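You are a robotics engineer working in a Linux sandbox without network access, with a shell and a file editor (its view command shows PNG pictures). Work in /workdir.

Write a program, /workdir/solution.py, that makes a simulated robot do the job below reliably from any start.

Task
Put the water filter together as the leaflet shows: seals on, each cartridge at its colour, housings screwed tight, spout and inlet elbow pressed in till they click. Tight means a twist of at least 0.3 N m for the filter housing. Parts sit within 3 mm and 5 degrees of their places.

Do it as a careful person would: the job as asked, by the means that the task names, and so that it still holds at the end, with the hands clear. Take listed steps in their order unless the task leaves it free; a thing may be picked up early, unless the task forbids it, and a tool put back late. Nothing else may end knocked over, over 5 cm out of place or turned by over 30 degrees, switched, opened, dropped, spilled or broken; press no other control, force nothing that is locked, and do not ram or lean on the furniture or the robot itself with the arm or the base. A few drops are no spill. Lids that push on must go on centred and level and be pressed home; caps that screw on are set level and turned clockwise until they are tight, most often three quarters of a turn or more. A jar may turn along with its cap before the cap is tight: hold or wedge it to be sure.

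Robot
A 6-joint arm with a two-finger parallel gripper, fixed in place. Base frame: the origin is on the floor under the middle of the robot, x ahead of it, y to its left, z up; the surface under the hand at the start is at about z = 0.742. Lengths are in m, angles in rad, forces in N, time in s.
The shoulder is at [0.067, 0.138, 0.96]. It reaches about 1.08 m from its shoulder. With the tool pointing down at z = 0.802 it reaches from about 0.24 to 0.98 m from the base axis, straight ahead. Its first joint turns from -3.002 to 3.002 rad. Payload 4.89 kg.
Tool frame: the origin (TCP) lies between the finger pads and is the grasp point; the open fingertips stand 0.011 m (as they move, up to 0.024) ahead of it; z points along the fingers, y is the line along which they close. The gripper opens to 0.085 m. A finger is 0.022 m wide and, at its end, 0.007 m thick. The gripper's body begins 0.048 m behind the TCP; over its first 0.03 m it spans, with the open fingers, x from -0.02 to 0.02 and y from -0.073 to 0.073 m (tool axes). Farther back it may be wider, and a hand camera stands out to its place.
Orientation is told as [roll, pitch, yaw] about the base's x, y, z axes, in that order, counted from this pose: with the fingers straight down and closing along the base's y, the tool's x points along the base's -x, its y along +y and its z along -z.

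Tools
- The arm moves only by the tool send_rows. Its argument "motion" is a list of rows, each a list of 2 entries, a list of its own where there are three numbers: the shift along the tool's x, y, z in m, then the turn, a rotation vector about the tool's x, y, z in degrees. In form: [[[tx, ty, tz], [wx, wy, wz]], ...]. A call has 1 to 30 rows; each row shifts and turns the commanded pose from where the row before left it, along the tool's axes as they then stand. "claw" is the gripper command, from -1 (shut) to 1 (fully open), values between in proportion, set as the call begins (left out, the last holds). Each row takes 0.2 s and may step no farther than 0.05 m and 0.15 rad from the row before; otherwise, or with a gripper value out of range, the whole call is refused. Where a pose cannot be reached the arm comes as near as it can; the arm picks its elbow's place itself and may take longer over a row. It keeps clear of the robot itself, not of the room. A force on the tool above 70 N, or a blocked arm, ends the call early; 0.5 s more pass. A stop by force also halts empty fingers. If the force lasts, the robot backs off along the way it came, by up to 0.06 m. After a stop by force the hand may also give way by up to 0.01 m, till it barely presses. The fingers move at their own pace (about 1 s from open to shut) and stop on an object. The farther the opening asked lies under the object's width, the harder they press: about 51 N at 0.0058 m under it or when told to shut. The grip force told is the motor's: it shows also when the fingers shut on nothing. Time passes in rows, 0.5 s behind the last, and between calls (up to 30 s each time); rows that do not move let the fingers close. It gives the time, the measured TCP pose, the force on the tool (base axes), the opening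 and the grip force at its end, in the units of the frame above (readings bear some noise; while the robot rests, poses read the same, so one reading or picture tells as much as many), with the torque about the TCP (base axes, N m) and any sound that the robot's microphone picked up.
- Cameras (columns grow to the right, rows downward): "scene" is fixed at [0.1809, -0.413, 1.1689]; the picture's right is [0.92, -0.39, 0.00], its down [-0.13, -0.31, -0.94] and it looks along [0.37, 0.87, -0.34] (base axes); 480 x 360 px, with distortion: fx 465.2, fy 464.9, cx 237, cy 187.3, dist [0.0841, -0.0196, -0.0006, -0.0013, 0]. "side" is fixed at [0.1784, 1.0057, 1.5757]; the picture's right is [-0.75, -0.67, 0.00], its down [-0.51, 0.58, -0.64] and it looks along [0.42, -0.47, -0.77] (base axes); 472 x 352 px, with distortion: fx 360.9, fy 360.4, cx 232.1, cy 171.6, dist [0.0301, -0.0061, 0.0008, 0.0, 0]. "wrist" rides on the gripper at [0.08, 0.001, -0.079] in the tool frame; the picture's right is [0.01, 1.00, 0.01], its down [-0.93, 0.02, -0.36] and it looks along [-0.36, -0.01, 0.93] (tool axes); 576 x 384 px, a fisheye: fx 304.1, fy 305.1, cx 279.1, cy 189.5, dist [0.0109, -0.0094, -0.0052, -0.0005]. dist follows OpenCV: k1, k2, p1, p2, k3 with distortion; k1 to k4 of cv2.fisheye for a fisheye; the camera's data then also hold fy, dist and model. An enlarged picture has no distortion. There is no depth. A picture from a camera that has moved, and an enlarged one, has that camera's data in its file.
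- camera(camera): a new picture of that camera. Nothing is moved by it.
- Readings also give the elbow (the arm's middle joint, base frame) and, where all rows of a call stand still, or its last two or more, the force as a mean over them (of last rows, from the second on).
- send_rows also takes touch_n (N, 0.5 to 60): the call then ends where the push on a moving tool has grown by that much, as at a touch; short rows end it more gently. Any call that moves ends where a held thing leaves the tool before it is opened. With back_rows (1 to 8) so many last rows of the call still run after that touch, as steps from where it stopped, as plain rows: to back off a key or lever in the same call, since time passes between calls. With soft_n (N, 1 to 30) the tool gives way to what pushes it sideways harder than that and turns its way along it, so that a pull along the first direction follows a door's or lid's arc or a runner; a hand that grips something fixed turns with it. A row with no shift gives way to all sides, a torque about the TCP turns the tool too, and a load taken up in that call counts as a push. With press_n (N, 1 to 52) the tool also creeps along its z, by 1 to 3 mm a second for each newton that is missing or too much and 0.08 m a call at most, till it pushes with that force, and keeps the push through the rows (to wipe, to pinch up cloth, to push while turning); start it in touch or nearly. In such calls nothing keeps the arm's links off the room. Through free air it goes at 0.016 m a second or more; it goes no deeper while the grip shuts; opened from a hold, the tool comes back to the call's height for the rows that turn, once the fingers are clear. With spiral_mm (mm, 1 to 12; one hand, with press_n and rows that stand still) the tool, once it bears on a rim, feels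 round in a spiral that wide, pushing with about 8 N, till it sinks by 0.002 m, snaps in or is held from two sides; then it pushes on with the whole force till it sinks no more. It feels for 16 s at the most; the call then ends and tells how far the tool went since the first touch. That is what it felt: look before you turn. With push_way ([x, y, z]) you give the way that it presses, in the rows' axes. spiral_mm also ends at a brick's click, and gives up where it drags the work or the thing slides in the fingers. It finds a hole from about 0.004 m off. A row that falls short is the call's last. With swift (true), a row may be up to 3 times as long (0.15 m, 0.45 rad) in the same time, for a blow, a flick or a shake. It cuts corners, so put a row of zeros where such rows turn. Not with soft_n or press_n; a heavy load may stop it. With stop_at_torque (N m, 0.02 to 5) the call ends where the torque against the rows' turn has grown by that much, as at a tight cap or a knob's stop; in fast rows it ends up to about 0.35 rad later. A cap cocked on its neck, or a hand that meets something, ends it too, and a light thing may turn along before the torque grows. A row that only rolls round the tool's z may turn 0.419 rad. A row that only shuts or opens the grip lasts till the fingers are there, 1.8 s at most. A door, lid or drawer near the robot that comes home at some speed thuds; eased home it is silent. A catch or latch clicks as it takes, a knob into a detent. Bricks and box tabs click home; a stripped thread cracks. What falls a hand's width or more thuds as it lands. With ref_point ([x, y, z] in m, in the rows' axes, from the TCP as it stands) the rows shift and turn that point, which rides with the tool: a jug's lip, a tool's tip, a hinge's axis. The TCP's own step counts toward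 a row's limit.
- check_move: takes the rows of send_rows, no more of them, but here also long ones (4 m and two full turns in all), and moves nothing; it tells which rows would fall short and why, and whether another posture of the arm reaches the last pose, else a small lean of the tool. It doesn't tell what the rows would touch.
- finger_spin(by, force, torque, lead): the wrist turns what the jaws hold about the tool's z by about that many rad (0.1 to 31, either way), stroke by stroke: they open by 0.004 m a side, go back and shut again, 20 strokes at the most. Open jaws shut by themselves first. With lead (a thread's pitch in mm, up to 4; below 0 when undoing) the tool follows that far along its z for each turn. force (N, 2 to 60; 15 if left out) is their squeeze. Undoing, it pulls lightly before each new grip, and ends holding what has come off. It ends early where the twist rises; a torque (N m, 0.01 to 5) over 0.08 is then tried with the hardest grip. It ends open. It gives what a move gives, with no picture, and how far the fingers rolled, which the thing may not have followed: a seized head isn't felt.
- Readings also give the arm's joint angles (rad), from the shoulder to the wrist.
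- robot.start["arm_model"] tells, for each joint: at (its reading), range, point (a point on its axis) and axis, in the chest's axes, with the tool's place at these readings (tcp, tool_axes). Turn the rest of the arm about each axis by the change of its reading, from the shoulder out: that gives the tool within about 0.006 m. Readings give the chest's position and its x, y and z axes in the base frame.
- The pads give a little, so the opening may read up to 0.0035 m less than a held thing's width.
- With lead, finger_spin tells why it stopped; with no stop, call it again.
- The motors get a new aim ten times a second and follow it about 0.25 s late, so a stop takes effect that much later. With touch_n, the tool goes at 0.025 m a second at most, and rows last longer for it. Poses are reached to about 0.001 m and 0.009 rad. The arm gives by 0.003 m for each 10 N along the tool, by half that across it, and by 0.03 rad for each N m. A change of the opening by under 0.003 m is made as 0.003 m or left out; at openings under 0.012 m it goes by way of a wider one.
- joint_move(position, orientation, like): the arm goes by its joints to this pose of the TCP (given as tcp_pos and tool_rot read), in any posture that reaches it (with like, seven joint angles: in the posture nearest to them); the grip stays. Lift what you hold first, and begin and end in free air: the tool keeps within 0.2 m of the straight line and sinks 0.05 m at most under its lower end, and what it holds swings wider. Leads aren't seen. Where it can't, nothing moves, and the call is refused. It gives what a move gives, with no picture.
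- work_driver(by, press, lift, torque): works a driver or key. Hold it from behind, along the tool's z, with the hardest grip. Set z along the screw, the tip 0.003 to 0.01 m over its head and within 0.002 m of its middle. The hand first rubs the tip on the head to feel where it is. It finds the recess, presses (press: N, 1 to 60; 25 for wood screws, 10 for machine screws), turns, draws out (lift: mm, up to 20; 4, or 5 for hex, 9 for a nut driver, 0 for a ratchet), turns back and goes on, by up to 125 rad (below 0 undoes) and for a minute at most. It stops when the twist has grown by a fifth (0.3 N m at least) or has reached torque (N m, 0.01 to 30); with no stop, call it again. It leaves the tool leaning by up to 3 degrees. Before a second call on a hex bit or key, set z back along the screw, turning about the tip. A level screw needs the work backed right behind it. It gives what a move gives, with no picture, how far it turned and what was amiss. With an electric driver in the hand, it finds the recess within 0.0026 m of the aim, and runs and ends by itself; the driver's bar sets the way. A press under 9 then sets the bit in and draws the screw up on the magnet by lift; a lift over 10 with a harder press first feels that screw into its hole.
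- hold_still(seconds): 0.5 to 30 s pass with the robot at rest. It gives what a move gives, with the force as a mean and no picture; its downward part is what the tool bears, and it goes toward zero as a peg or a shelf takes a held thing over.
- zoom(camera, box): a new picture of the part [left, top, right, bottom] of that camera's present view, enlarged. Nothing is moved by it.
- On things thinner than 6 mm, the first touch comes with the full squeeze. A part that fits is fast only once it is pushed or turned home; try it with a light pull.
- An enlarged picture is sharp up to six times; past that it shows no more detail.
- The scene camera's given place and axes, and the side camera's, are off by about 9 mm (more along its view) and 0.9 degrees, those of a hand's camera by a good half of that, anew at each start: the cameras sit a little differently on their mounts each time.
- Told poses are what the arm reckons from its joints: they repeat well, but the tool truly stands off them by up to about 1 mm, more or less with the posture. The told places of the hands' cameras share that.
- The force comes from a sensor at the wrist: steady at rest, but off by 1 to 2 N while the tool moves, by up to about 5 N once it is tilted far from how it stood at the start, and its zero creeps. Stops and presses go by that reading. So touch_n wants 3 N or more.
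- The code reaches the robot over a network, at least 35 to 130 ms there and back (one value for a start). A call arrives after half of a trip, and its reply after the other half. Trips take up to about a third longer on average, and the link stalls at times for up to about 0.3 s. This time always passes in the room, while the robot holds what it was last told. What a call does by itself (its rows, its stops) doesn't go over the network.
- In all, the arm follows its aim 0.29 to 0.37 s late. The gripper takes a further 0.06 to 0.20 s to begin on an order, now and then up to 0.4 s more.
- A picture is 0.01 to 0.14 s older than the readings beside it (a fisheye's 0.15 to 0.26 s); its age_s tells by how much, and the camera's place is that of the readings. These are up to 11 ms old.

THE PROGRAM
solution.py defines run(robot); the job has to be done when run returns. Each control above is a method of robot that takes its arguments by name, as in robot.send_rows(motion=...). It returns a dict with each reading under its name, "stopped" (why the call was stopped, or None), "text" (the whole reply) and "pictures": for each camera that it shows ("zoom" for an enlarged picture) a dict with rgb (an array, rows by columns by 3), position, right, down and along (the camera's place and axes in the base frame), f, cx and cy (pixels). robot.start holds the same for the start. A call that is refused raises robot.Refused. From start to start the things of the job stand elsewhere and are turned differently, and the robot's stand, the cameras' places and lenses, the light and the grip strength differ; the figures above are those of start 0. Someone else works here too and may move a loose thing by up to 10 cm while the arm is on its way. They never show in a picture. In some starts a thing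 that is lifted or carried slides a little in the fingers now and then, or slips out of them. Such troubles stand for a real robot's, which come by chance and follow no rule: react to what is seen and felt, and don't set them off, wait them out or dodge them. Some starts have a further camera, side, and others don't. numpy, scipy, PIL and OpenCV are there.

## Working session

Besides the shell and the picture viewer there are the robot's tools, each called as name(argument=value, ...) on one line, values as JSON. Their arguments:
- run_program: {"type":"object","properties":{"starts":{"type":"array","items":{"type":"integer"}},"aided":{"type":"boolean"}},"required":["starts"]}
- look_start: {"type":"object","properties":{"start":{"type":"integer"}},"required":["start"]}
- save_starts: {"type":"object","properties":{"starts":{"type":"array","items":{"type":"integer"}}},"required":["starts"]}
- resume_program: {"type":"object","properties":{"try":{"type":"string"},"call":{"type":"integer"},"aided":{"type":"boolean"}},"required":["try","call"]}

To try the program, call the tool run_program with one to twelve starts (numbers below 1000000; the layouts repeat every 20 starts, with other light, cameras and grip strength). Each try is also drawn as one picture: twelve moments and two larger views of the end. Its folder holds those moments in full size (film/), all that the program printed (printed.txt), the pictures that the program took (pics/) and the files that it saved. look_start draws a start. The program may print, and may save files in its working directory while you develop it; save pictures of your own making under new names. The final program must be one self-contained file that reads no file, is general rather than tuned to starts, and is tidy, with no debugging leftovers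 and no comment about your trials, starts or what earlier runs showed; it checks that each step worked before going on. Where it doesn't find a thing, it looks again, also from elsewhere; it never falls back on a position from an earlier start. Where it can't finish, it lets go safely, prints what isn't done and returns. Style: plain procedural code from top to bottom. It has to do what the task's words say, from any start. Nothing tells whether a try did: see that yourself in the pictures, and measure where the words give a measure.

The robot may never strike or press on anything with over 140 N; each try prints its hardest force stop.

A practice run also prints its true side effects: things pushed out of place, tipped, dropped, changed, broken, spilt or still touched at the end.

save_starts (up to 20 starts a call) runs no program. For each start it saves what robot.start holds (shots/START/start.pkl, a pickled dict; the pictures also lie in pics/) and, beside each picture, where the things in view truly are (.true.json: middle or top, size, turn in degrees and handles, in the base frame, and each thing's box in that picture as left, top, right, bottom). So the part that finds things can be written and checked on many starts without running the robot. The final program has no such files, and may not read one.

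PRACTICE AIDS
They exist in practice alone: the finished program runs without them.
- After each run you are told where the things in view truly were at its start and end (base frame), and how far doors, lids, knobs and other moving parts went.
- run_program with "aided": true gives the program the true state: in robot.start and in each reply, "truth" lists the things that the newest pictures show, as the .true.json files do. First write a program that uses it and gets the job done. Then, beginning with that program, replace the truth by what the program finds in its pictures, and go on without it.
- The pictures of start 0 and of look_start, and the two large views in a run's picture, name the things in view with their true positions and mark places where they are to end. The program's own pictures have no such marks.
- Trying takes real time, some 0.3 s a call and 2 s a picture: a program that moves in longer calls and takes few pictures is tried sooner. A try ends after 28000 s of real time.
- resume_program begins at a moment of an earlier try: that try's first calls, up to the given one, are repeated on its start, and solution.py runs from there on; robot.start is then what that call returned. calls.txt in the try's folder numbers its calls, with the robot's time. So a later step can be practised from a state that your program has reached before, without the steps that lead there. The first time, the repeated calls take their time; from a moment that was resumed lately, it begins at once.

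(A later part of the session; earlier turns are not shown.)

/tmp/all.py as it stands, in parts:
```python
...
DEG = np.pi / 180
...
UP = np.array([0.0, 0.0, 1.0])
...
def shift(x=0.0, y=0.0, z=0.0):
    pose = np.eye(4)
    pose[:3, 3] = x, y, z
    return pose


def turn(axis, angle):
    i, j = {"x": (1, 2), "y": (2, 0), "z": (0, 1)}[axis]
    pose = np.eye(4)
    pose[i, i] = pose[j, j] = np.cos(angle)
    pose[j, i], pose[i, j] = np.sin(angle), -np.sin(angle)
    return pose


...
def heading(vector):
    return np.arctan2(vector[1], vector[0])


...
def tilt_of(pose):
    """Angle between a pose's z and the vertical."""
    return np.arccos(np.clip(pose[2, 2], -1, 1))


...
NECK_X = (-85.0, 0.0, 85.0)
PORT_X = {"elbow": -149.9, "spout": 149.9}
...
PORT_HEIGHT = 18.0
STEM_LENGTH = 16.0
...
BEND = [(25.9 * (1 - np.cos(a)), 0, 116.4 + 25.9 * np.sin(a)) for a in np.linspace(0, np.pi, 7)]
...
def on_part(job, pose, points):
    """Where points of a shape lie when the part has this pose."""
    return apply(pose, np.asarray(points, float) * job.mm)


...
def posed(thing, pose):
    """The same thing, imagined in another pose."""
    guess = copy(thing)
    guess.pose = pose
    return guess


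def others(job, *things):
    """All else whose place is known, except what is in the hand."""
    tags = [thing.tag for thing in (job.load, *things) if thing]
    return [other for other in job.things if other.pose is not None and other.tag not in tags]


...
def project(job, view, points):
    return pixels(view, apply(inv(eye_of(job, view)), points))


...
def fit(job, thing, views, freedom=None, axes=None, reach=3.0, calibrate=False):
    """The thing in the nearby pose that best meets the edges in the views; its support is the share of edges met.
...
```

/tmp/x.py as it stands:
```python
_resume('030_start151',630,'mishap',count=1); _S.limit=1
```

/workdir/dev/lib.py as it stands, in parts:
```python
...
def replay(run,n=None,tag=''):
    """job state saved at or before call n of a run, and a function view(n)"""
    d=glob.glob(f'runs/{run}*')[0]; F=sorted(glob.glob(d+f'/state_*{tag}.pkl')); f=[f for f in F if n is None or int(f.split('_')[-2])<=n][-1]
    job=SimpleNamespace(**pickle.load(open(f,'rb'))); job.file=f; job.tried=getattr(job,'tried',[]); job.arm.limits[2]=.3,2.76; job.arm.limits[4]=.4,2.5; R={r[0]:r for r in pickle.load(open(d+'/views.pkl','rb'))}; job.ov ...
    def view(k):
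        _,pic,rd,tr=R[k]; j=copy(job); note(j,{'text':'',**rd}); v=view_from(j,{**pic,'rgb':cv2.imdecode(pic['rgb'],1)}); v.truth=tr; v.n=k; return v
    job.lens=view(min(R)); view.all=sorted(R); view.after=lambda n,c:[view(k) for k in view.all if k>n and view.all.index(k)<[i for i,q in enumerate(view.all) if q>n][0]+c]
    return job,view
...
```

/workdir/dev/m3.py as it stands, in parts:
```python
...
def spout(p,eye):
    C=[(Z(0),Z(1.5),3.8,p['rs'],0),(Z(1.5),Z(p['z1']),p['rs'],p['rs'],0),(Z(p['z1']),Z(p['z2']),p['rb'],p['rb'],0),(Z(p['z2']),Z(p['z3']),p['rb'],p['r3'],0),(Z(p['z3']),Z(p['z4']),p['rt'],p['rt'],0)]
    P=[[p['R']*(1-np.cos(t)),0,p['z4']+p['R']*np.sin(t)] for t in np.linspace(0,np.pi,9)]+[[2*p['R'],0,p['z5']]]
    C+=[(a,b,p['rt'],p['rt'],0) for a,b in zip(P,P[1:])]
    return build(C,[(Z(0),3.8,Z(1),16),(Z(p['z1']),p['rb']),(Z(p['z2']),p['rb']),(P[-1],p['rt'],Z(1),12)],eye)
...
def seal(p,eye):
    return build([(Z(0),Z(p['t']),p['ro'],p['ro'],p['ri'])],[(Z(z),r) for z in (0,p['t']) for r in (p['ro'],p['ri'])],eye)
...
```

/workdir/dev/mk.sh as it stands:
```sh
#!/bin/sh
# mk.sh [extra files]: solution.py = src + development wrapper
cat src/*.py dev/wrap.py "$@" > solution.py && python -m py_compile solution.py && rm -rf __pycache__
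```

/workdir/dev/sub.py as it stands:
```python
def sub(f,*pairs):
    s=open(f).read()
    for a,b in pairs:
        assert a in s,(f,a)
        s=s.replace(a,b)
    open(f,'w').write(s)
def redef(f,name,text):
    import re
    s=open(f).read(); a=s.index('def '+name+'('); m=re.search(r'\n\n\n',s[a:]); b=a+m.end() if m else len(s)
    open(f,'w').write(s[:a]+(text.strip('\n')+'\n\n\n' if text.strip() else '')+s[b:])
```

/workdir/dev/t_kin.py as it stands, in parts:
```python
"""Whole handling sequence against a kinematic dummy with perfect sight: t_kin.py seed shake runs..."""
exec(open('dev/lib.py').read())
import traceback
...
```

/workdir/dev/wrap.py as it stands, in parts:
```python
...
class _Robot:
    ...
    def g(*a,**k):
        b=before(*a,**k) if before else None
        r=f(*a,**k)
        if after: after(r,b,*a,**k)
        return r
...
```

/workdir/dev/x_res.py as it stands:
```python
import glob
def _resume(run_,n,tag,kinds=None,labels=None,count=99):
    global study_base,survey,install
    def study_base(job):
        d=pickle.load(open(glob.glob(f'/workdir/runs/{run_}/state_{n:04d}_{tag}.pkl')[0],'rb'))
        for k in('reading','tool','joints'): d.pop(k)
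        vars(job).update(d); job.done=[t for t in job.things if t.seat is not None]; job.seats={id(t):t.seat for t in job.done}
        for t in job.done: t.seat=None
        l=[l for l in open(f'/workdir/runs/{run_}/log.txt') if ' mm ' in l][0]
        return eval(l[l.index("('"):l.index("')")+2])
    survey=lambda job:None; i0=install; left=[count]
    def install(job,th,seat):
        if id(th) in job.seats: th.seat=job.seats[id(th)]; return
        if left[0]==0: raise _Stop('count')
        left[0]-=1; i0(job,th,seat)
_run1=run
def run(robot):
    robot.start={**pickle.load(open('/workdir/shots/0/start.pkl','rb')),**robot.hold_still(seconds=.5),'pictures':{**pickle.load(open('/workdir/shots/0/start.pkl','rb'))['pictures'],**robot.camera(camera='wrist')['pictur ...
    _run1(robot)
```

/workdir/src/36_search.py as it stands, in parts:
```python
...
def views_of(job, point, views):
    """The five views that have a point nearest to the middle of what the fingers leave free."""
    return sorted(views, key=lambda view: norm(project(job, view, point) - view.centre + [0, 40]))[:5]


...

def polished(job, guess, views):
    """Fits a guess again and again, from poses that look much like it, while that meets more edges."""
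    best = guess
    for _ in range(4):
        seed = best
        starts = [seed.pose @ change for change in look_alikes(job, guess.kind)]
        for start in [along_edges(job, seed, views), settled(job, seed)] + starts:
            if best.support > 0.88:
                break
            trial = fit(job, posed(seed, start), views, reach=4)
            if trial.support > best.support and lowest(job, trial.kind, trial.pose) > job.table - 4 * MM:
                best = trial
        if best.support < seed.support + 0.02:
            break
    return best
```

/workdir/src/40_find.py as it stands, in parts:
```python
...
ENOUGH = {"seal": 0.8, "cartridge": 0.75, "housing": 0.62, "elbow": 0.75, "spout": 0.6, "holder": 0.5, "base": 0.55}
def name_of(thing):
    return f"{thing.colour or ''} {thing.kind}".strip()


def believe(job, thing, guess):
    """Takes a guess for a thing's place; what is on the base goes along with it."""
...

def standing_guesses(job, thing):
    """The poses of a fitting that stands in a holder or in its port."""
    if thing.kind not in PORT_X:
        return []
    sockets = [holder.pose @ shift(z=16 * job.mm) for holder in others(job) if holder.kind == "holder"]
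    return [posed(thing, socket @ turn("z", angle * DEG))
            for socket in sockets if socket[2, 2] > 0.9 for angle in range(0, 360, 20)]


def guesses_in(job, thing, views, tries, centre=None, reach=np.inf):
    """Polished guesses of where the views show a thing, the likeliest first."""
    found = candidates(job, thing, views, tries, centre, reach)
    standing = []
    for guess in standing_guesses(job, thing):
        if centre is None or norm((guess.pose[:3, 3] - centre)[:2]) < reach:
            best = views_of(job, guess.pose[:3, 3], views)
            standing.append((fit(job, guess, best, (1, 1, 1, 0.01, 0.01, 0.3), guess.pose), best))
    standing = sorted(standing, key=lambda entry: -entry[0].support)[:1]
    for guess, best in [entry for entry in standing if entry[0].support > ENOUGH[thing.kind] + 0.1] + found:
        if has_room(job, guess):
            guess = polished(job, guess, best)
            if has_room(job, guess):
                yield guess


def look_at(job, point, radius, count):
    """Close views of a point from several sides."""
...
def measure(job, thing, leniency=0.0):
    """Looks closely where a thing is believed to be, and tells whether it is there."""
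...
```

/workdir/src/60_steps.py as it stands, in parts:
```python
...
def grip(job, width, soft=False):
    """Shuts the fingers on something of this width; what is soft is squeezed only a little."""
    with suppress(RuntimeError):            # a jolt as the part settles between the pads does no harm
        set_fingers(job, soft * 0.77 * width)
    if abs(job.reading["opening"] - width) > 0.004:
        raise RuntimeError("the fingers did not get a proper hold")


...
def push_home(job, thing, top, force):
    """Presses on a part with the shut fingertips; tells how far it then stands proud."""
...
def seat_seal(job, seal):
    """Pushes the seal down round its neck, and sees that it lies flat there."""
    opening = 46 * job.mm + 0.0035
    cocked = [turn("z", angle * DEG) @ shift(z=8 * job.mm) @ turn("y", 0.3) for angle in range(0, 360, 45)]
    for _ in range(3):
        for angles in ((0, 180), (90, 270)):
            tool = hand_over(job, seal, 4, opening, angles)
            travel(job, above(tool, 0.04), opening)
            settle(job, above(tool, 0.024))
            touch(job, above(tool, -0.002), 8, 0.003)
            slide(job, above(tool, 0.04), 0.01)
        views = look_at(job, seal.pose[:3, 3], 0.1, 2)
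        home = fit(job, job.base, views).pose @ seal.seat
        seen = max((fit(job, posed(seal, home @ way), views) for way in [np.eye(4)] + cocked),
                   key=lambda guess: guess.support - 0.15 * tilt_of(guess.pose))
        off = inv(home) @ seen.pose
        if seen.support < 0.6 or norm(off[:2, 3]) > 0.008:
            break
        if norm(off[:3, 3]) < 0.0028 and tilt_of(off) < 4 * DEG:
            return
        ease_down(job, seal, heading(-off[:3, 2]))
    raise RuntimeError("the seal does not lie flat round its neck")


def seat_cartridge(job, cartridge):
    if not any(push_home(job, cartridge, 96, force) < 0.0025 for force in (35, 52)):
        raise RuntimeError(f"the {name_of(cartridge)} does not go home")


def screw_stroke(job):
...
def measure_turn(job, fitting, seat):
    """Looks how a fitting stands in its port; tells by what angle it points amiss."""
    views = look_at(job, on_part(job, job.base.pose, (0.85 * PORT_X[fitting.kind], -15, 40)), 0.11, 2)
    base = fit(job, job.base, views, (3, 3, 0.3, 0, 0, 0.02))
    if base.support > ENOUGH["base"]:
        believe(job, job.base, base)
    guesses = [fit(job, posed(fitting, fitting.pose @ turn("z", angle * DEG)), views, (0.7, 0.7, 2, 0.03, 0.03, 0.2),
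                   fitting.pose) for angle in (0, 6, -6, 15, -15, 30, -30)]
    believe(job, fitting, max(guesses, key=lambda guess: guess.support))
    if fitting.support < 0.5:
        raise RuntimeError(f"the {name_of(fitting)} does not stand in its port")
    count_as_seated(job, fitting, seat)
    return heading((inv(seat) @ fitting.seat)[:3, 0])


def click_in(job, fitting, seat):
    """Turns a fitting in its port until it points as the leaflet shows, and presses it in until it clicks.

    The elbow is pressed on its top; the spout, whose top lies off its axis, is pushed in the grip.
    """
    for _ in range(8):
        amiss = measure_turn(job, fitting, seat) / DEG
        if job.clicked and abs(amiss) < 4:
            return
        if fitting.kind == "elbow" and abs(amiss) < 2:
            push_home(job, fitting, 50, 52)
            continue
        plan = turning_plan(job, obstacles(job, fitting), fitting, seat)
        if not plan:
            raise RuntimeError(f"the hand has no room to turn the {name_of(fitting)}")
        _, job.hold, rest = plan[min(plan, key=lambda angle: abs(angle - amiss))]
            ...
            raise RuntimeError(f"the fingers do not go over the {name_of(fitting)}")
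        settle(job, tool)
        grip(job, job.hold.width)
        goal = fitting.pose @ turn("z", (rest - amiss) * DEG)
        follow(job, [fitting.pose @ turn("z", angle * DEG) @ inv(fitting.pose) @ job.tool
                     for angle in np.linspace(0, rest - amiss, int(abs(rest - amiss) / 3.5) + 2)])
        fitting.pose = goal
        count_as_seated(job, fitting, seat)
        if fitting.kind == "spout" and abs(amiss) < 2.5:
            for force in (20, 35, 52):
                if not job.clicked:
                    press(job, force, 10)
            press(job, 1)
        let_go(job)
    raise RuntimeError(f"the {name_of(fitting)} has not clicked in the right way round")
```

View /workdir/pics/m.png

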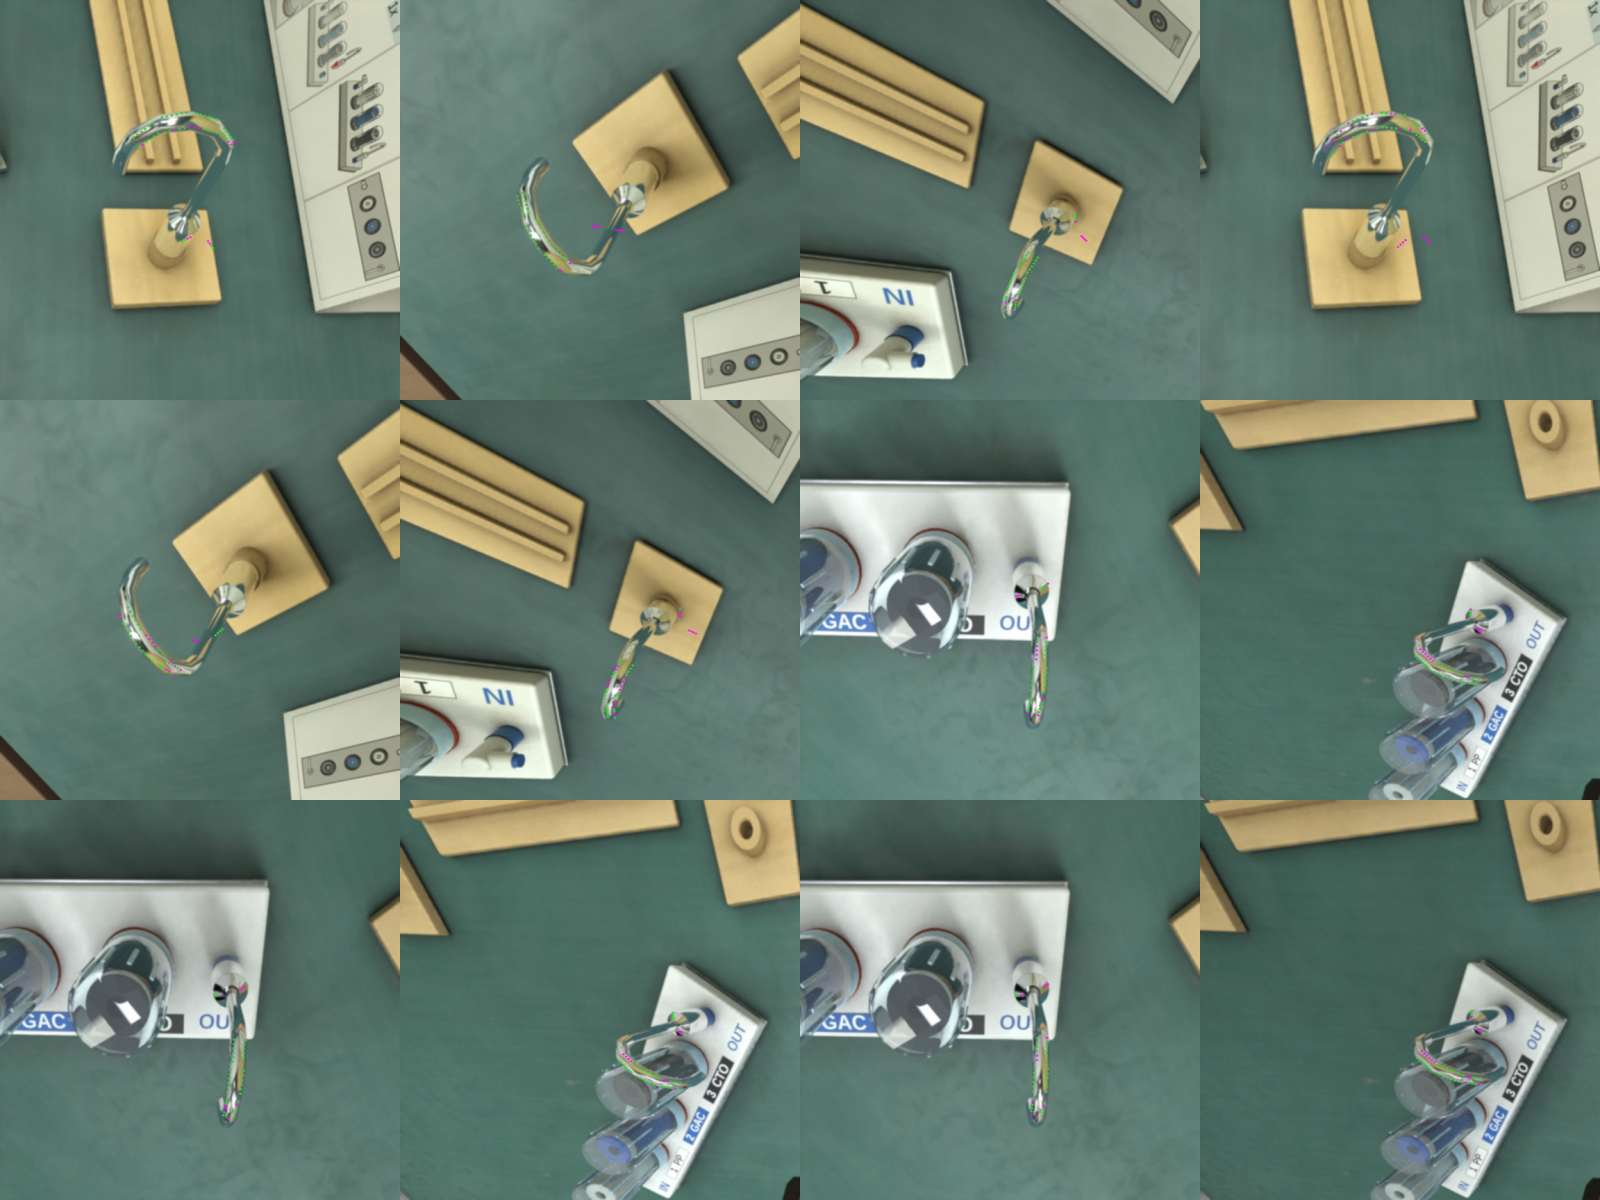

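```bash
cd /workdir && export OMP_NUM_THREADS=1; cat > /tmp/e.py <<'E'
exec(open('dev/sub.py').read())
sub('src/36_search.py',('''def polished(job, guess, views):''','''def sockets(job, kind):
    """The places in which the stem of a fitting may stand: the holders and its port."""
    if kind not in PORT_X:
        return []
    feet = {"holder": 16 * UP, "base": (PORT_X[kind], 0, PORT_HEIGHT - STEM_LENGTH + 1)}
    return [on_part(job, thing.pose, feet[thing.kind]) for thing in others(job)
            if thing.kind in feet and thing.pose[2, 2] > 0.9]


def stood_up(job, spout, views):
    """From above, a standing spout shows little but its bend; yet it can only stand upright, in a socket."""
    facing = turn("z", heading(spout.pose[:3, 0]))
    foot = on_part(job, spout.pose, BEND[3]) - on_part(job, facing, BEND[3])
    foot = next((socket for socket in sockets(job, "spout") if norm(socket - foot) < 0.018), foot)
    starts = [shift(*foot) @ facing @ turn("z", angle * DEG) for angle in (0, 4, -4, 9, -9)]
    upright = max((fit(job, posed(spout, start), views, (0.5, 0.5, 1, 0.02, 0.02, 0.2), start) for start in starts),
                  key=lambda guess: guess.support)
    return upright if upright.support > spout.support - 0.2 else spout


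def polished(job, guess, views):'''),
("""        if best.support < seed.support + 0.02:
            break
    return best
""","""        if best.support < seed.support + 0.02:
            break
    return stood_up(job, best, views) if best.kind == "spout" and best.pose[2, 2] > 0.75 else best
"""))
redef('src/40_find.py','standing_guesses','')
sub('src/40_find.py',("""    for guess in standing_guesses(job, thing):
        if centre is None or norm((guess.pose[:3, 3] - centre)[:2]) < reach:
            best = views_of(job, guess.pose[:3, 3], views)
            standing.append((fit(job, guess, best, (1, 1, 1, 0.01, 0.01, 0.3), guess.pose), best))
""","""    for foot in sockets(job, thing.kind):
        if centre is None or norm((foot - centre)[:2]) < reach:
            best = views_of(job, foot, views)
            poses = [shift(*foot) @ turn("z", angle * DEG) for angle in range(0, 360, 15)]
            standing += [(fit(job, posed(thing, pose), best, (1, 1, 1, 0.01, 0.01, 0.3), pose), best) for pose in poses]
"""))
redef('src/60_steps.py','seat_cartridge','''
def seat_cartridge(job, cartridge):
    if not any(push_home(job, cartridge, 96, 52) < bearable for bearable in (0.0012, 0.0025)):
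        raise RuntimeError(f"the {name_of(cartridge)} does not go home")
''')
sub('src/60_steps.py',
("""    believe(job, fitting, max(guesses, key=lambda guess: guess.support))""",
"""    believe(job, fitting, max(guesses, key=lambda guess: guess.support - 0.12 * norm(guess.pose - fitting.pose)))"""),
("""    The elbow is pressed on its top; the spout, whose top lies off its axis, is pushed in the grip.
""","""    The elbow is pressed on its top. The spout, whose top lies off its axis, is pushed in the grip;
    the pads set its bend more truly than the camera can measure it.
"""),
("if job.clicked and abs(amiss) < 4:",'if job.clicked and abs(amiss) < (4 if fitting.kind == "elbow" else 9):'),
('if fitting.kind == "spout" and abs(amiss) < 2.5:','if fitting.kind == "spout" and abs(amiss) < 7:'))
E
python /tmp/e.py; cat > /tmp/t.py <<'E'
exec(open('dev/lib.py').read())
def redo(run,n,i=-1):
    job,view=replay(run,n,'measure'); n=int(job.file.split('_')[-2]); V=view.after(n,3); globals()['look_at']=lambda *a:V; t=time.time(); th=job.things[i]
    print(run,n,measure(job,th),'%.2f'%th.support,(th.pose[:3,3]*1e3).round(1),'tilt %.1f head %.1f'%(tilt_of(th.pose)/DEG,heading(th.pose[:3,0])/DEG),[(s*1e3).round(1) for s in sockets(job,'spout')],'%.0fs'%(time.time()-t))
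redo('034_start201',725); redo('034_start201',85); redo('034_start207',989)
for run,n in (('034_start203',136),('034_start206',246),('034_start206',303),('034_start207',247),('034_start209',303),('034_start206',379)):
    job,view=replay(run,n,'mishap' if n!=379 else 'install'); V=[view(k) for k in view.all if n-6<k<=n]; seal=min((t for t in job.things if t.kind=='seal'),key=lambda t:norm(project(job,V[0],t.pose[:3,3])-V[0].centre))
    x=min(NECK_X,key=lambda x:norm(on_part(job,job.base.pose,(x,0,0))-seal.pose[:3,3])); home=fit(job,job.base,V).pose@shift(x*job.mm,0,.0005)
    cocked=[turn("z",a*DEG)@shift(z=8*job.mm)@turn("y",.3) for a in range(0,360,45)]; G=[fit(job,posed(seal,home@w),V) for w in [np.eye(4)]+cocked]; s=max(G,key=lambda g:g.support-.15*tilt_of(g.pose)); o=inv(home)@s.pose
    print(run,n,' '.join('%.2f'%g.support for g in G),(o[:3,3]*1e3).round(1),'tilt %.0f side %.0f'%(tilt_of(o)/DEG,heading(-o[:3,2])/DEG))
E
timeout 570 python /tmp/t.py
```

```text
034_start201 725 True 0.73 [801.2 -72.1 765.1] tilt 0.4 head -173.5 [array([484.1, 276.5, 789.5]), array([839. , 327.5, 765.7]), array([801.2, -72.2, 765.1])] 3s
034_start201 74 False 0.47 [803.5 -74.9 765.9] tilt 5.0 head 95.9 [array([484.3, 275.6, 789.5]), array([839. , 327.5, 765.7]), array([801.2, -72.2, 765.1])] 14s
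034_start207 978 True 0.77 [ 260.  -650.   774.6] tilt 0.2 head 151.3 [array([ 259.9, -650. ,  775. ]), array([ 591.4, -737.1,  753.1]), array([ 208.6, -792. ,  754.6])] 1s
034_start203 136 0.55 0.53 0.69 0.76 0.45 0.42 0.62 0.58 0.54 [0.4 0.5 7.9] tilt 20 side -113
034_start206 246 0.55 0.40 0.47 0.44 0.52 0.67 0.78 0.59 0.57 [-0.2 -0.   6.5] tilt 16 side 50
034_start206 303 0.80 0.63 0.76 0.79 0.78 0.51 0.73 0.54 0.61 [-0.9 -0.4 -0.7] tilt 5 side -98
034_start207 247 0.55 0.58 0.56 0.50 0.41 0.43 0.57 0.59 0.73 [ 0.  -0.3  7.8] tilt 20 side 146
034_start209 303 0.33 0.37 0.37 0.34 0.27 0.42 0.32 0.33 0.36 [ 0.8 -0.3  3.9] tilt 15 side -13
034_start206 379 0.84 0.81 0.76 0.68 0.79 0.58 0.53 0.71 0.69 [-0.9 -0.1  0.9] tilt 3 side -179
```

```bash
cd /workdir && python - <<'E'
exec(open('dev/sub.py').read())
sub('src/60_steps.py',("views = look_at(job, seal.pose[:3, 3], 0.1, 2)","views = look_at(job, seal.pose[:3, 3], 0.09, 3)"))
sub('src/40_find.py',("entry[0].support > ENOUGH[thing.kind] + 0.1]","entry[0].support > ENOUGH[thing.kind] + 0.03]"))
E
echo "_resume('034_start207',247,'mishap',count=1); _S.limit=1" > /tmp/x.py; dev/mk.sh dev/x_res.py /tmp/x.py && python dev/smoke.py names
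```

```text
(no output)
```

resume_program(try="034_start207", call=247, aided=true)

```text
start 207: the program ran to its end; ended at 391 s after 32 calls; force stops 0; side effects: none; picture: runs/035_start207/film.png
truly, at the start (base frame, m): filter base middle [0.329, -0.528, 0.765], turned -119.0 degrees; housing seal middle [0.487, -0.801, 0.757], turned -172.0 degrees; white filter cartridge middle [0.693, -0.651, 0.783], turned -51.0 degrees; housing seal middle [0.407, -0.813, 0.757], turned -172.0 degrees; blue filter cartridge middle [0.606, -0.589, 0.783], turned 6.0 degrees; housing seal middle [0.326, -0.824, 0.757], turned -172.0 degrees; black filter cartridge middle [0.555, -0.496, 0.783], turned 20.0 degrees; filter housing middle [0.142, -0.624, 0.764], turned -92.0 degrees; filter housing middle [0.005, -0.5, 0.764], turned 149.0 degrees; filter housing middle [0.086, -0.784, 0.764], turned 146.0 degrees; filter spout middle [0.225, -0.822, 0.755], turned -19.0 degrees; inlet elbow middle [0.521, -0.668, 0.746], turned 41.0 degrees
truly, at the end (base frame, m): filter base middle [0.329, -0.528, 0.765], turned -119.0 degrees; housing seal middle [0.291, -0.596, 0.774], turned -163.0 degrees; white filter cartridge middle [0.693, -0.651, 0.783], turned -51.0 degrees; housing seal middle [0.328, -0.528, 0.774], turned -153.0 degrees; blue filter cartridge middle [0.606, -0.589, 0.783], turned 6.0 degrees; housing seal middle [0.366, -0.459, 0.774], turned -173.0 degrees; black filter cartridge middle [0.555, -0.496, 0.783], turned 20.0 degrees; filter housing middle [0.142, -0.624, 0.764], turned -92.0 degrees; filter housing middle [0.005, -0.5, 0.764], turned 149.0 degrees; filter housing middle [0.086, -0.784, 0.764],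 turned 146.0 degrees; filter spout middle [0.225, -0.822, 0.755], turned -19.0 degrees; inlet elbow middle [0.521, -0.668, 0.746], turned 41.0 degrees; spout holder middle [0.212, -0.793, 0.753], turned -168.0 degrees; seal holder middle [0.404, -0.816, 0.747], turned -172.0 degrees; leaflet middle [0.434, -0.988, 0.875], turned -174.0 degrees; elbow holder middle [0.595, -0.736, 0.753], turned -177.0 degrees
dev stop: count
t 391 real 274 cpu 4 mishaps at []
```

```bash
cd /workdir; head -22 runs/035_start207/log.txt | cut -c1-150; grep -A1 "touch_n\|press_n" runs/035_start207/all.txt | grep send_rows | cut -c1-130 | head -24
```

```text
 353 c0 == seal real 239
 360 c8 measure seal True 0.95 (289.6 -597.2 779.8) t20 moved 7.4 err[-1.  -0.4 -0.7]
 360 c8   seated (-0.0 0.0 7.4) t20 [0.1, -1.3, -1.6]
 391 c30   seal (flat)
12 send_rows {'motion': 9, 'touch_n': 8} [ 289.7 -596.9  797.5] [2.0, 0.2, 3.9] [0.14, 0.26, -0.01] 0.046 
13 send_rows {'motion': 5} [ 289.6 -597.6  836. ] [0.5, -0.3, -0.8] [0.03, 0.09, 0.0] 0.046 
17 send_rows {'motion': 9, 'touch_n': 8} [ 289.1 -597.2  797.3] [0.0, 0.1, 3.2] [0.06, -0.01, 0.02] 0.046 
18 send_rows {'motion': 5} [ 289.8 -597.   836.6] [0.0, -0.2, -0.7] [0.02, 0.01, 0.0] 0.046 
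```

```bash
cd /workdir && cat > /tmp/x.py <<'E'
_resume('034_start207',247,'mishap',count=1); _S.limit=1; _touch=touch
def touch(job,goal,*a):
    return False if sys._getframe(1).f_code.co_name=='seat_seal' else _touch(job,goal,*a)
E
dev/mk.sh dev/x_res.py /tmp/x.py && python dev/smoke.py names
```

```text
(no output)
```

resume_program(try="034_start207", call=247, aided=true)

```text
start 207: the program ran to its end; ended at 427 s after 63 calls; force stops 0; side effects: none; picture: runs/036_start207/film.png
truly, at the start (base frame, m): filter base middle [0.329, -0.528, 0.765], turned -119.0 degrees; housing seal middle [0.487, -0.801, 0.757], turned -172.0 degrees; white filter cartridge middle [0.693, -0.651, 0.783], turned -51.0 degrees; housing seal middle [0.407, -0.813, 0.757], turned -172.0 degrees; blue filter cartridge middle [0.606, -0.589, 0.783], turned 6.0 degrees; housing seal middle [0.326, -0.824, 0.757], turned -172.0 degrees; black filter cartridge middle [0.555, -0.496, 0.783], turned 20.0 degrees; filter housing middle [0.142, -0.624, 0.764], turned -92.0 degrees; filter housing middle [0.005, -0.5, 0.764], turned 149.0 degrees; filter housing middle [0.086, -0.784, 0.764], turned 146.0 degrees; filter spout middle [0.225, -0.822, 0.755], turned -19.0 degrees; inlet elbow middle [0.521, -0.668, 0.746], turned 41.0 degrees
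truly, at the end (base frame, m): filter base middle [0.329, -0.528, 0.765], turned -119.0 degrees; housing seal middle [0.291, -0.596, 0.774], turned -162.0 degrees; white filter cartridge middle [0.693, -0.651, 0.783], turned -51.0 degrees; housing seal middle [0.328, -0.528, 0.774], turned -153.0 degrees; blue filter cartridge middle [0.606, -0.589, 0.783], turned 6.0 degrees; housing seal middle [0.366, -0.459, 0.774], turned -173.0 degrees; black filter cartridge middle [0.555, -0.496, 0.783], turned 20.0 degrees; filter housing middle [0.142, -0.624, 0.764], turned -92.0 degrees; filter housing middle [0.005, -0.5, 0.764], turned 149.0 degrees; filter housing middle [0.086, -0.784, 0.764], turned 146.0 degrees; filter spout middle [0.225, -0.822, 0.755], turned -19.0 degrees; inlet elbow middle [0.521, -0.668, 0.746], turned 41.0 degrees; spout holder middle [0.212, -0.793, 0.753], turned -168.0 degrees; seal holder middle [0.404, -0.816, 0.747], turned -172.0 degrees; leaflet middle [0.434, -0.988, 0.875], turned -174.0 degrees; elbow holder middle [0.595, -0.736, 0.753], turned -177.0 degrees
dev stop: count
t 427 real 53 cpu 5 mishaps at []
```

```bash
cd /workdir; head -22 runs/036_start207/log.txt | cut -c1-150; grep -A1 "touch_n\|press_n" runs/036_start207/all.txt | grep send_rows | cut -c1-130 | head -12; dev/mk.sh && OMP_NUM_THREADS=1 timeout 500 python dev/smoke.py 2>&1 | tail -5 | cut -c1-200
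```

```text
 353 c0 == seal real 2
 360 c8 measure seal True 0.91 (289.5 -597.1 779.8) t20 moved 7.4 err[-1.  -0.4 -0.7]
 360 c8   seated (-0.0 -0.1 7.4) t20 [0.6, -1.2, 0.0]
 401 c37   EASE -79
 427 c61   seal (flat)
33 send_rows {'motion': 12, 'touch_n': 4} [ 316.1 -586.   812.7] [1.1, -0.5, -0.6] [0.06, 0.16, 0.01] 0.0 stopped in row 8: the fo
34 send_rows {'motion': 4, 'press_n': 6, 'push_way': [-0.0, -0.0, 1.0]} [ 316.1 -586.   810.3] [0.4, 2.2, 7.1] [0.02, 0.15, -0.01]
35 send_rows {'motion': 5} [ 320.6 -584.5  807.1] [0.1, -0.9, 0.4] [0.11, 0.01, -0.01] 0.0 
36 send_rows {'motion': 5, 'touch_n': 12} [ 321.3 -584.8  799.8] [0.8, -1.0, 1.3] [0.15, 0.12, 0.0] 0.0 
37 send_rows {'motion': 5} [ 321.3 -585.2  840. ] [0.9, -0.3, -0.3] [0.04, 0.12, -0.01] 0.0 
Mishap with the seal: the seal has slipped out
Mishap with the seal: the seal has slipped out
Mishap with the seal: the seal has slipped out
Stopped: the seal could not be fitted. Not done: seal, seal, seal, cartridge, cartridge, cartridge, housing, housing, housing, elbow, spout.
182 calls
```

```bash
cd /workdir && ls && wc -l src/*.py && cat dev/mk.sh && cat dev/wrap.py && cat dev/smoke.py
```

```text
dev
pics
runs
shots
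show.py
solution.py
src
start0
  196 src/10_head.py
  234 src/20_arm.py
  138 src/30_camera.py
  113 src/32_room.py
  174 src/34_fit.py
  268 src/36_search.py
  174 src/40_find.py
  170 src/50_grasp.py
  397 src/60_steps.py
   78 src/70_run.py
 1942 total
#!/bin/sh
# mk.sh [extra files]: solution.py = src + development wrapper
cat src/*.py dev/wrap.py "$@" > solution.py && python -m py_compile solution.py && rm -rf __pycache__


# ======================= development wrapper (not part of the final program)
import pickle,time,traceback,sys
_T0=time.time(); _S=SimpleNamespace(job=None,n=0,views=[],truth=[])
_ALL=open('all.txt','w',buffering=1); _LOG=open('log.txt','w',buffering=1); _S.limit=9; _S.cap=11000; _S.only=None; _S.mis=[]
class _Stop(BaseException): pass
def _p(*a):
    print('%4.0f'%_S.job.reading['clock'],'c%d'%_S.n,*a,file=_LOG)
def _pose(P): return 'None' if P is None else '(%.1f %.1f %.1f) t%.0f'%(*(P[:3,3]*1000),tilt_of(P)/DEG)
def _err(job,th):
    N={'seal':'housing seal','housing':'filter housing','spout':'filter spout','elbow':'inlet elbow','base':'filter base'}.get(th.kind,f'{th.colour} filter cartridge')
    T=[t for t in _S.truth if t['name']==N]
    if th.pose is None or not T: return ''
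    return 'err'+str(np.round(1000*min((middle_of(job,th)-t['centre'] for t in T),key=norm),1))
class _Robot:
    def __init__(s,r): s.r=r; s.start=r.start; s.Refused=r.Refused
    def __getattr__(s,k):
        def f(**kw):
            if time.time()-_T0>_S.cap: raise _Stop('time cap')
            _S.n+=1; r=getattr(s.r,k)(**kw)
            print(_S.n,k,{a:(len(b) if a=='motion' else np.round(b,2).tolist() if not isinstance(b,str) else b) for a,b in kw.items()},np.round(1000*np.array(r.get('tcp_pos',[0])),1),r.get('ft_force'),r.get('wrist_torque'),r.get('opening'),(r.get('stopped') or '')[:60],file=_ALL)
            if k in('camera','zoom'): _S.truth=r.get('truth') or []
            h=[l for l in r['text'].split('\n') if 'heard' in l or 'spiral' in l or 'first touch' in l]
            h+=[l[:150] for l in r['text'].split('\n') if 'out of reach' in l or 'fall short' in l]
            if h or r.get('stopped') and 'as was asked' not in r.get('stopped') and 'amount asked' not in r.get('stopped'): _p('   !',h,(r.get('stopped') or '').split('; the comm')[0])
            return r
        return f
def _wrap(name,after=None,before=None):
    f=globals()[name]
    def g(*a,**k):
        b=before(*a,**k) if before else None
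        r=f(*a,**k)
        if after: after(r,b,*a,**k)
        return r
    globals()[name]=g
def _save(tag):
    j=_S.job; d={k:v for k,v in vars(j).items() if k not in('robot','overview','lens')}
    pickle.dump(d,open(f'state_{_S.n:04d}_{tag}.pkl','wb'))
_wrap('begin',lambda r,b,*a:setattr(_S,'job',r))
def _v(r,b,job,pic):
    r.n=_S.n; _S.views.append((_S.n,{k:(cv2.imencode('.jpg',v,[1,96,7,0x111111])[1] if k=='rgb' else v) for k,v in pic.items()},{k:job.reading[k] for k in('tcp_pos','tool_rot','joint angles','opening')},_S.truth))
_wrap('view_from',_v)
_wrap('tour',lambda r,b,job,reach:_p('tour',reach,len(r)))
_wrap('study_base',lambda r,b,job:_p('base',_pose(job.base.pose),'mm %.3f'%(job.mm*1000),r,_err(job,job.base)))
_wrap('measure',lambda r,b,job,th,*a:_p('measure',name_of(th),r,'%.2f'%th.support,_pose(th.pose),'moved %.1f'%(1000*norm((th.pose-b)[:3,3])),_err(job,th)),lambda job,th,*a:(_save('measure'),th.pose)[1])
_wrap('survey',lambda r,b,job:_p('survey',[(t.kind[:3],round(float(t.support),2)) for t in job.things]),lambda job:_save('survey'))
_wrap('install',before=lambda job,th,seat:(_p('==',name_of(th),'real %.0f'%(time.time()-_T0)),_save('install')))
def _t(job,th,g): _p('take',name_of(th),'w %.0f cost %.1f tilt %.0f'%(g.width*1000,g.cost,tilt_of(th.pose@g.pose@FINGERS_DOWN)/DEG),'awk %.1f'%awkwardness(job,obstacles(job,th),th.pose,g,.04)); _save('take')
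_wrap('take',lambda r,b,job,th,g:_p('  taken dz %.1f open %.1f'%(1000*(inv(g.pose)@job.grasp)[2,3],1000*job.reading['opening'])),_t)
_wrap('ring_middle',lambda r,b,job:_p('  ring',np.round(r,1),_err(job,job.load)))
_wrap('feel_for_seat',before=lambda job,goal:(_save('hand'),held_pose(job),_p('  in hand',_err(job,job.load),'lean %.0f'%(tilt_of(job.tool@FINGERS_DOWN)/DEG))))
def _side(r,b,v):
    L=sys._getframe(2)
    if L.f_code.co_name=='feel_for_seat':
        L=L.f_locals; _p('   bears',np.round(1000*(L['job'].tool-L['goal']@L['job'].grasp)[:3,3]+UP*RELEASE[L['kind']],1),np.round(L['force'],1),'at',np.round(L['side'][:2],1))
_wrap('unit',_side)
_S.best=0
_wrap('fit',lambda r,b,*a,**k:(setattr(_S,'best',max(_S.best,r.support)),setattr(_S,'last',r)))
_wrap('base_has_moved',lambda r,b,job:_p('  base moved',r,'%.2f'%_S.last.support,_S.last.shown,np.round(1000*(_S.last.pose-b)[:3,3],1)),lambda job:job.base.pose)
_wrap('count_as_seated',before=lambda job,th,seat:_p('  seated',_pose(inv(job.base.pose@seat)@(job.tool@inv(job.grasp) if job.load else th.pose)),job.reading['ft_force']))
_wrap('push_home',lambda r,b,job,th,top,f:_p('  push',f,'proud %.1f'%(r*1000)))
_wrap('put_aside',before=lambda job,th,seat=None:(_p('aside',name_of(th)),_save('aside')))
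_wrap('measure_turn',lambda r,b,job,th,seat:_p('  turn %.1f'%(r/DEG),'%.2f'%th.support),lambda *a:_save('turn'))
_wrap('seat_seal',lambda r,b,job,th:_p('  seal (flat)'))
_wrap('ease_down',lambda r,b,job,th,s:_p('  EASE %.0f'%(s/DEG)))
_wrap('drag_out',lambda r,b,job,th:_p('  DRAG'))
_S.sc=None
def _f(r,b,job,poses,*a,**k):
    if _S.sc is not None: _S.sc+=' [%.1f]'%job.joints[5]*('stop_at_torque' in k)+' %.0f'%(100*r['wrist_torque'][2])
_wrap('screw_stroke',lambda r,b,job:(_p('  screw dz %.1f'%(1000*(job.tool[2,3]-b)),_S.sc),setattr(_S,'sc',None)),lambda job:(setattr(_S,'sc',''),job.tool[2,3])[1])
_wrap('locate_base',lambda r,b,job:_p('  base %.2f'%job.base.support,'moved %.1f %.1fdeg'%(1000*norm((job.base.pose-b)[:3,3]),rotation_vector(inv(b)@job.base.pose)[2]/DEG),_err(job,job.base)),lambda job:np.eye(4) if job.base.pose is None else job.base.pose)
_wrap('follow',_f)
def _w(job):
    e=sys.exception(); _p('MISHAP',e,[f.name for f in traceback.extract_tb(e.__traceback__) if f.name!='g'][1:],_pose(job.tool),job.reading['opening'],job.reading['ft_force']); _save('mishap'); _S.mis.append(_S.n)
    if len(_S.mis)>=_S.limit: wide_view(job); raise _Stop('mishaps')
_wrap('withdraw',before=_w)
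_install=install
def install(job,th,seat):
    if _S.only is None or th.kind in _S.only: _install(job,th,seat)
_run=run
def run(robot):
    try:
        _run(_Robot(robot))
    except _Stop as e: print('dev stop:',e)
    except Exception: traceback.print_exc(file=sys.stdout,limit=-4)
    job=_S.job; _save('end'); pickle.dump(_S.views,open('views.pkl','wb')); print('t %.0f real %.0f cpu %.0f'%(job.reading['clock'],time.time()-_T0,time.process_time()),'mishaps at',_S.mis)
"""Runs the handling code of solution.py against a kinematic dummy, to catch typos."""
import os,glob,pickle,sys,builtins,dis,types
src=open('solution.py').read(); run=glob.glob('/workdir/runs/023_start122')[0]; os.makedirs('/tmp/smoke',exist_ok=True); os.chdir('/tmp/smoke'); R_=run
code=compile(src,'solution.py','exec'); exec(code)
def names(c):
    for i in dis.get_instructions(c):
        if i.opname in('LOAD_GLOBAL','LOAD_NAME') and i.argval not in globals() and not hasattr(builtins,i.argval): print('UNDEFINED',i.argval,c.co_name)
    for k in c.co_consts:
        if isinstance(k,types.CodeType): names(k)
names(code)
if len(sys.argv)>1: sys.exit()
V=pickle.load(open(R_+'/views.pkl','rb')); P={k:{**v[1],'rgb':cv2.imdecode(v[1]['rgb'],1)} for k,v in (('wrist',V[0]),('zoom',V[-1]))}
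st=pickle.load(open('/workdir/shots/0/start.pkl','rb'))
class Fake:
    class Refused(Exception): pass
    start={**st,'text':''}; op=.085
    def rd(s,stopped=None,text='',tq=0):
        e=Rotation.from_matrix((s.T@FINGERS_DOWN)[:3,:3]).as_euler('xyz'); j=joints_for(job.arm,s.T); j=job.joints if j is None else j; C=s.T@job.camera
        return {'stopped':stopped,'text':text,'clock':0,'tcp_pos':s.T[:3,3],'tool_rot':e,'joint angles':np.insert(j,2,0),'opening':s.op,'ft_force':[0,0,0],'wrist_torque':[0,0,tq],'pictures':{k:{**p,'right':C[:3,0],'down':C[:3,1],'along':C[:3,2],'position':C[:3,3]} for k,p in P.items()}}
    def send_rows(s,motion,claw=None,**k):
        assert 0<len(motion)<=30
        for t,w in motion:
            assert norm(t)<=.05 and (norm(w)*DEG<=.15 or norm(w[:2])<.5 and norm(w)*DEG<=.419),(t,w)
            s.T=s.T@shift(*t)@twist(np.array(w)*DEG)
        if claw is not None: s.op=max((claw+1)/2*.085,job.hold.width if job.hold else 0)
        by=[f.name for f in traceback.extract_stack()]
        stop='touch_n' in k and ('push_home' in by or 'feel_for_seat' in by) or 'stop_at_torque' in k and np.random.rand()<.4
        if stop and 'stop_at_torque' in k: s.T=s.T@turn('z',-2)
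        return s.rd('as was asked' if stop else None,'heard: snap'*(k.get('press_n',0)>30),np.random.rand()*.7)
    def check_move(s,motion):
        assert 0<len(motion)<=30
        L,A=(sum(norm(r[i]) for r in motion) for i in(0,1)); assert L<4 and A<720,(L,A)
        return {'text':'every row is in reach','stopped':None}
    def hold_still(s,**k): return s.rd()
    camera=zoom=hold_still
fake=Fake(); job=begin(_Robot(fake)); vars(job).update(pickle.load(open(sorted(glob.glob(R_+'/state_*install.pkl'))[0],'rb'))); fake.T=job.tool
def fit(job,thing,*a,**k):
    r=copy(thing); r.support=.95; r.shown=100
    if thing.seat is not None and thing.kind=='seal': r.pose=job.base.pose@thing.seat
    _S.last=r; return r
study_base=lambda job:COLOURS; survey=lambda job:None; begin=lambda robot:job
_run(job.robot); print(_S.n,'calls'); os.system('grep MISHAP log.txt')
```

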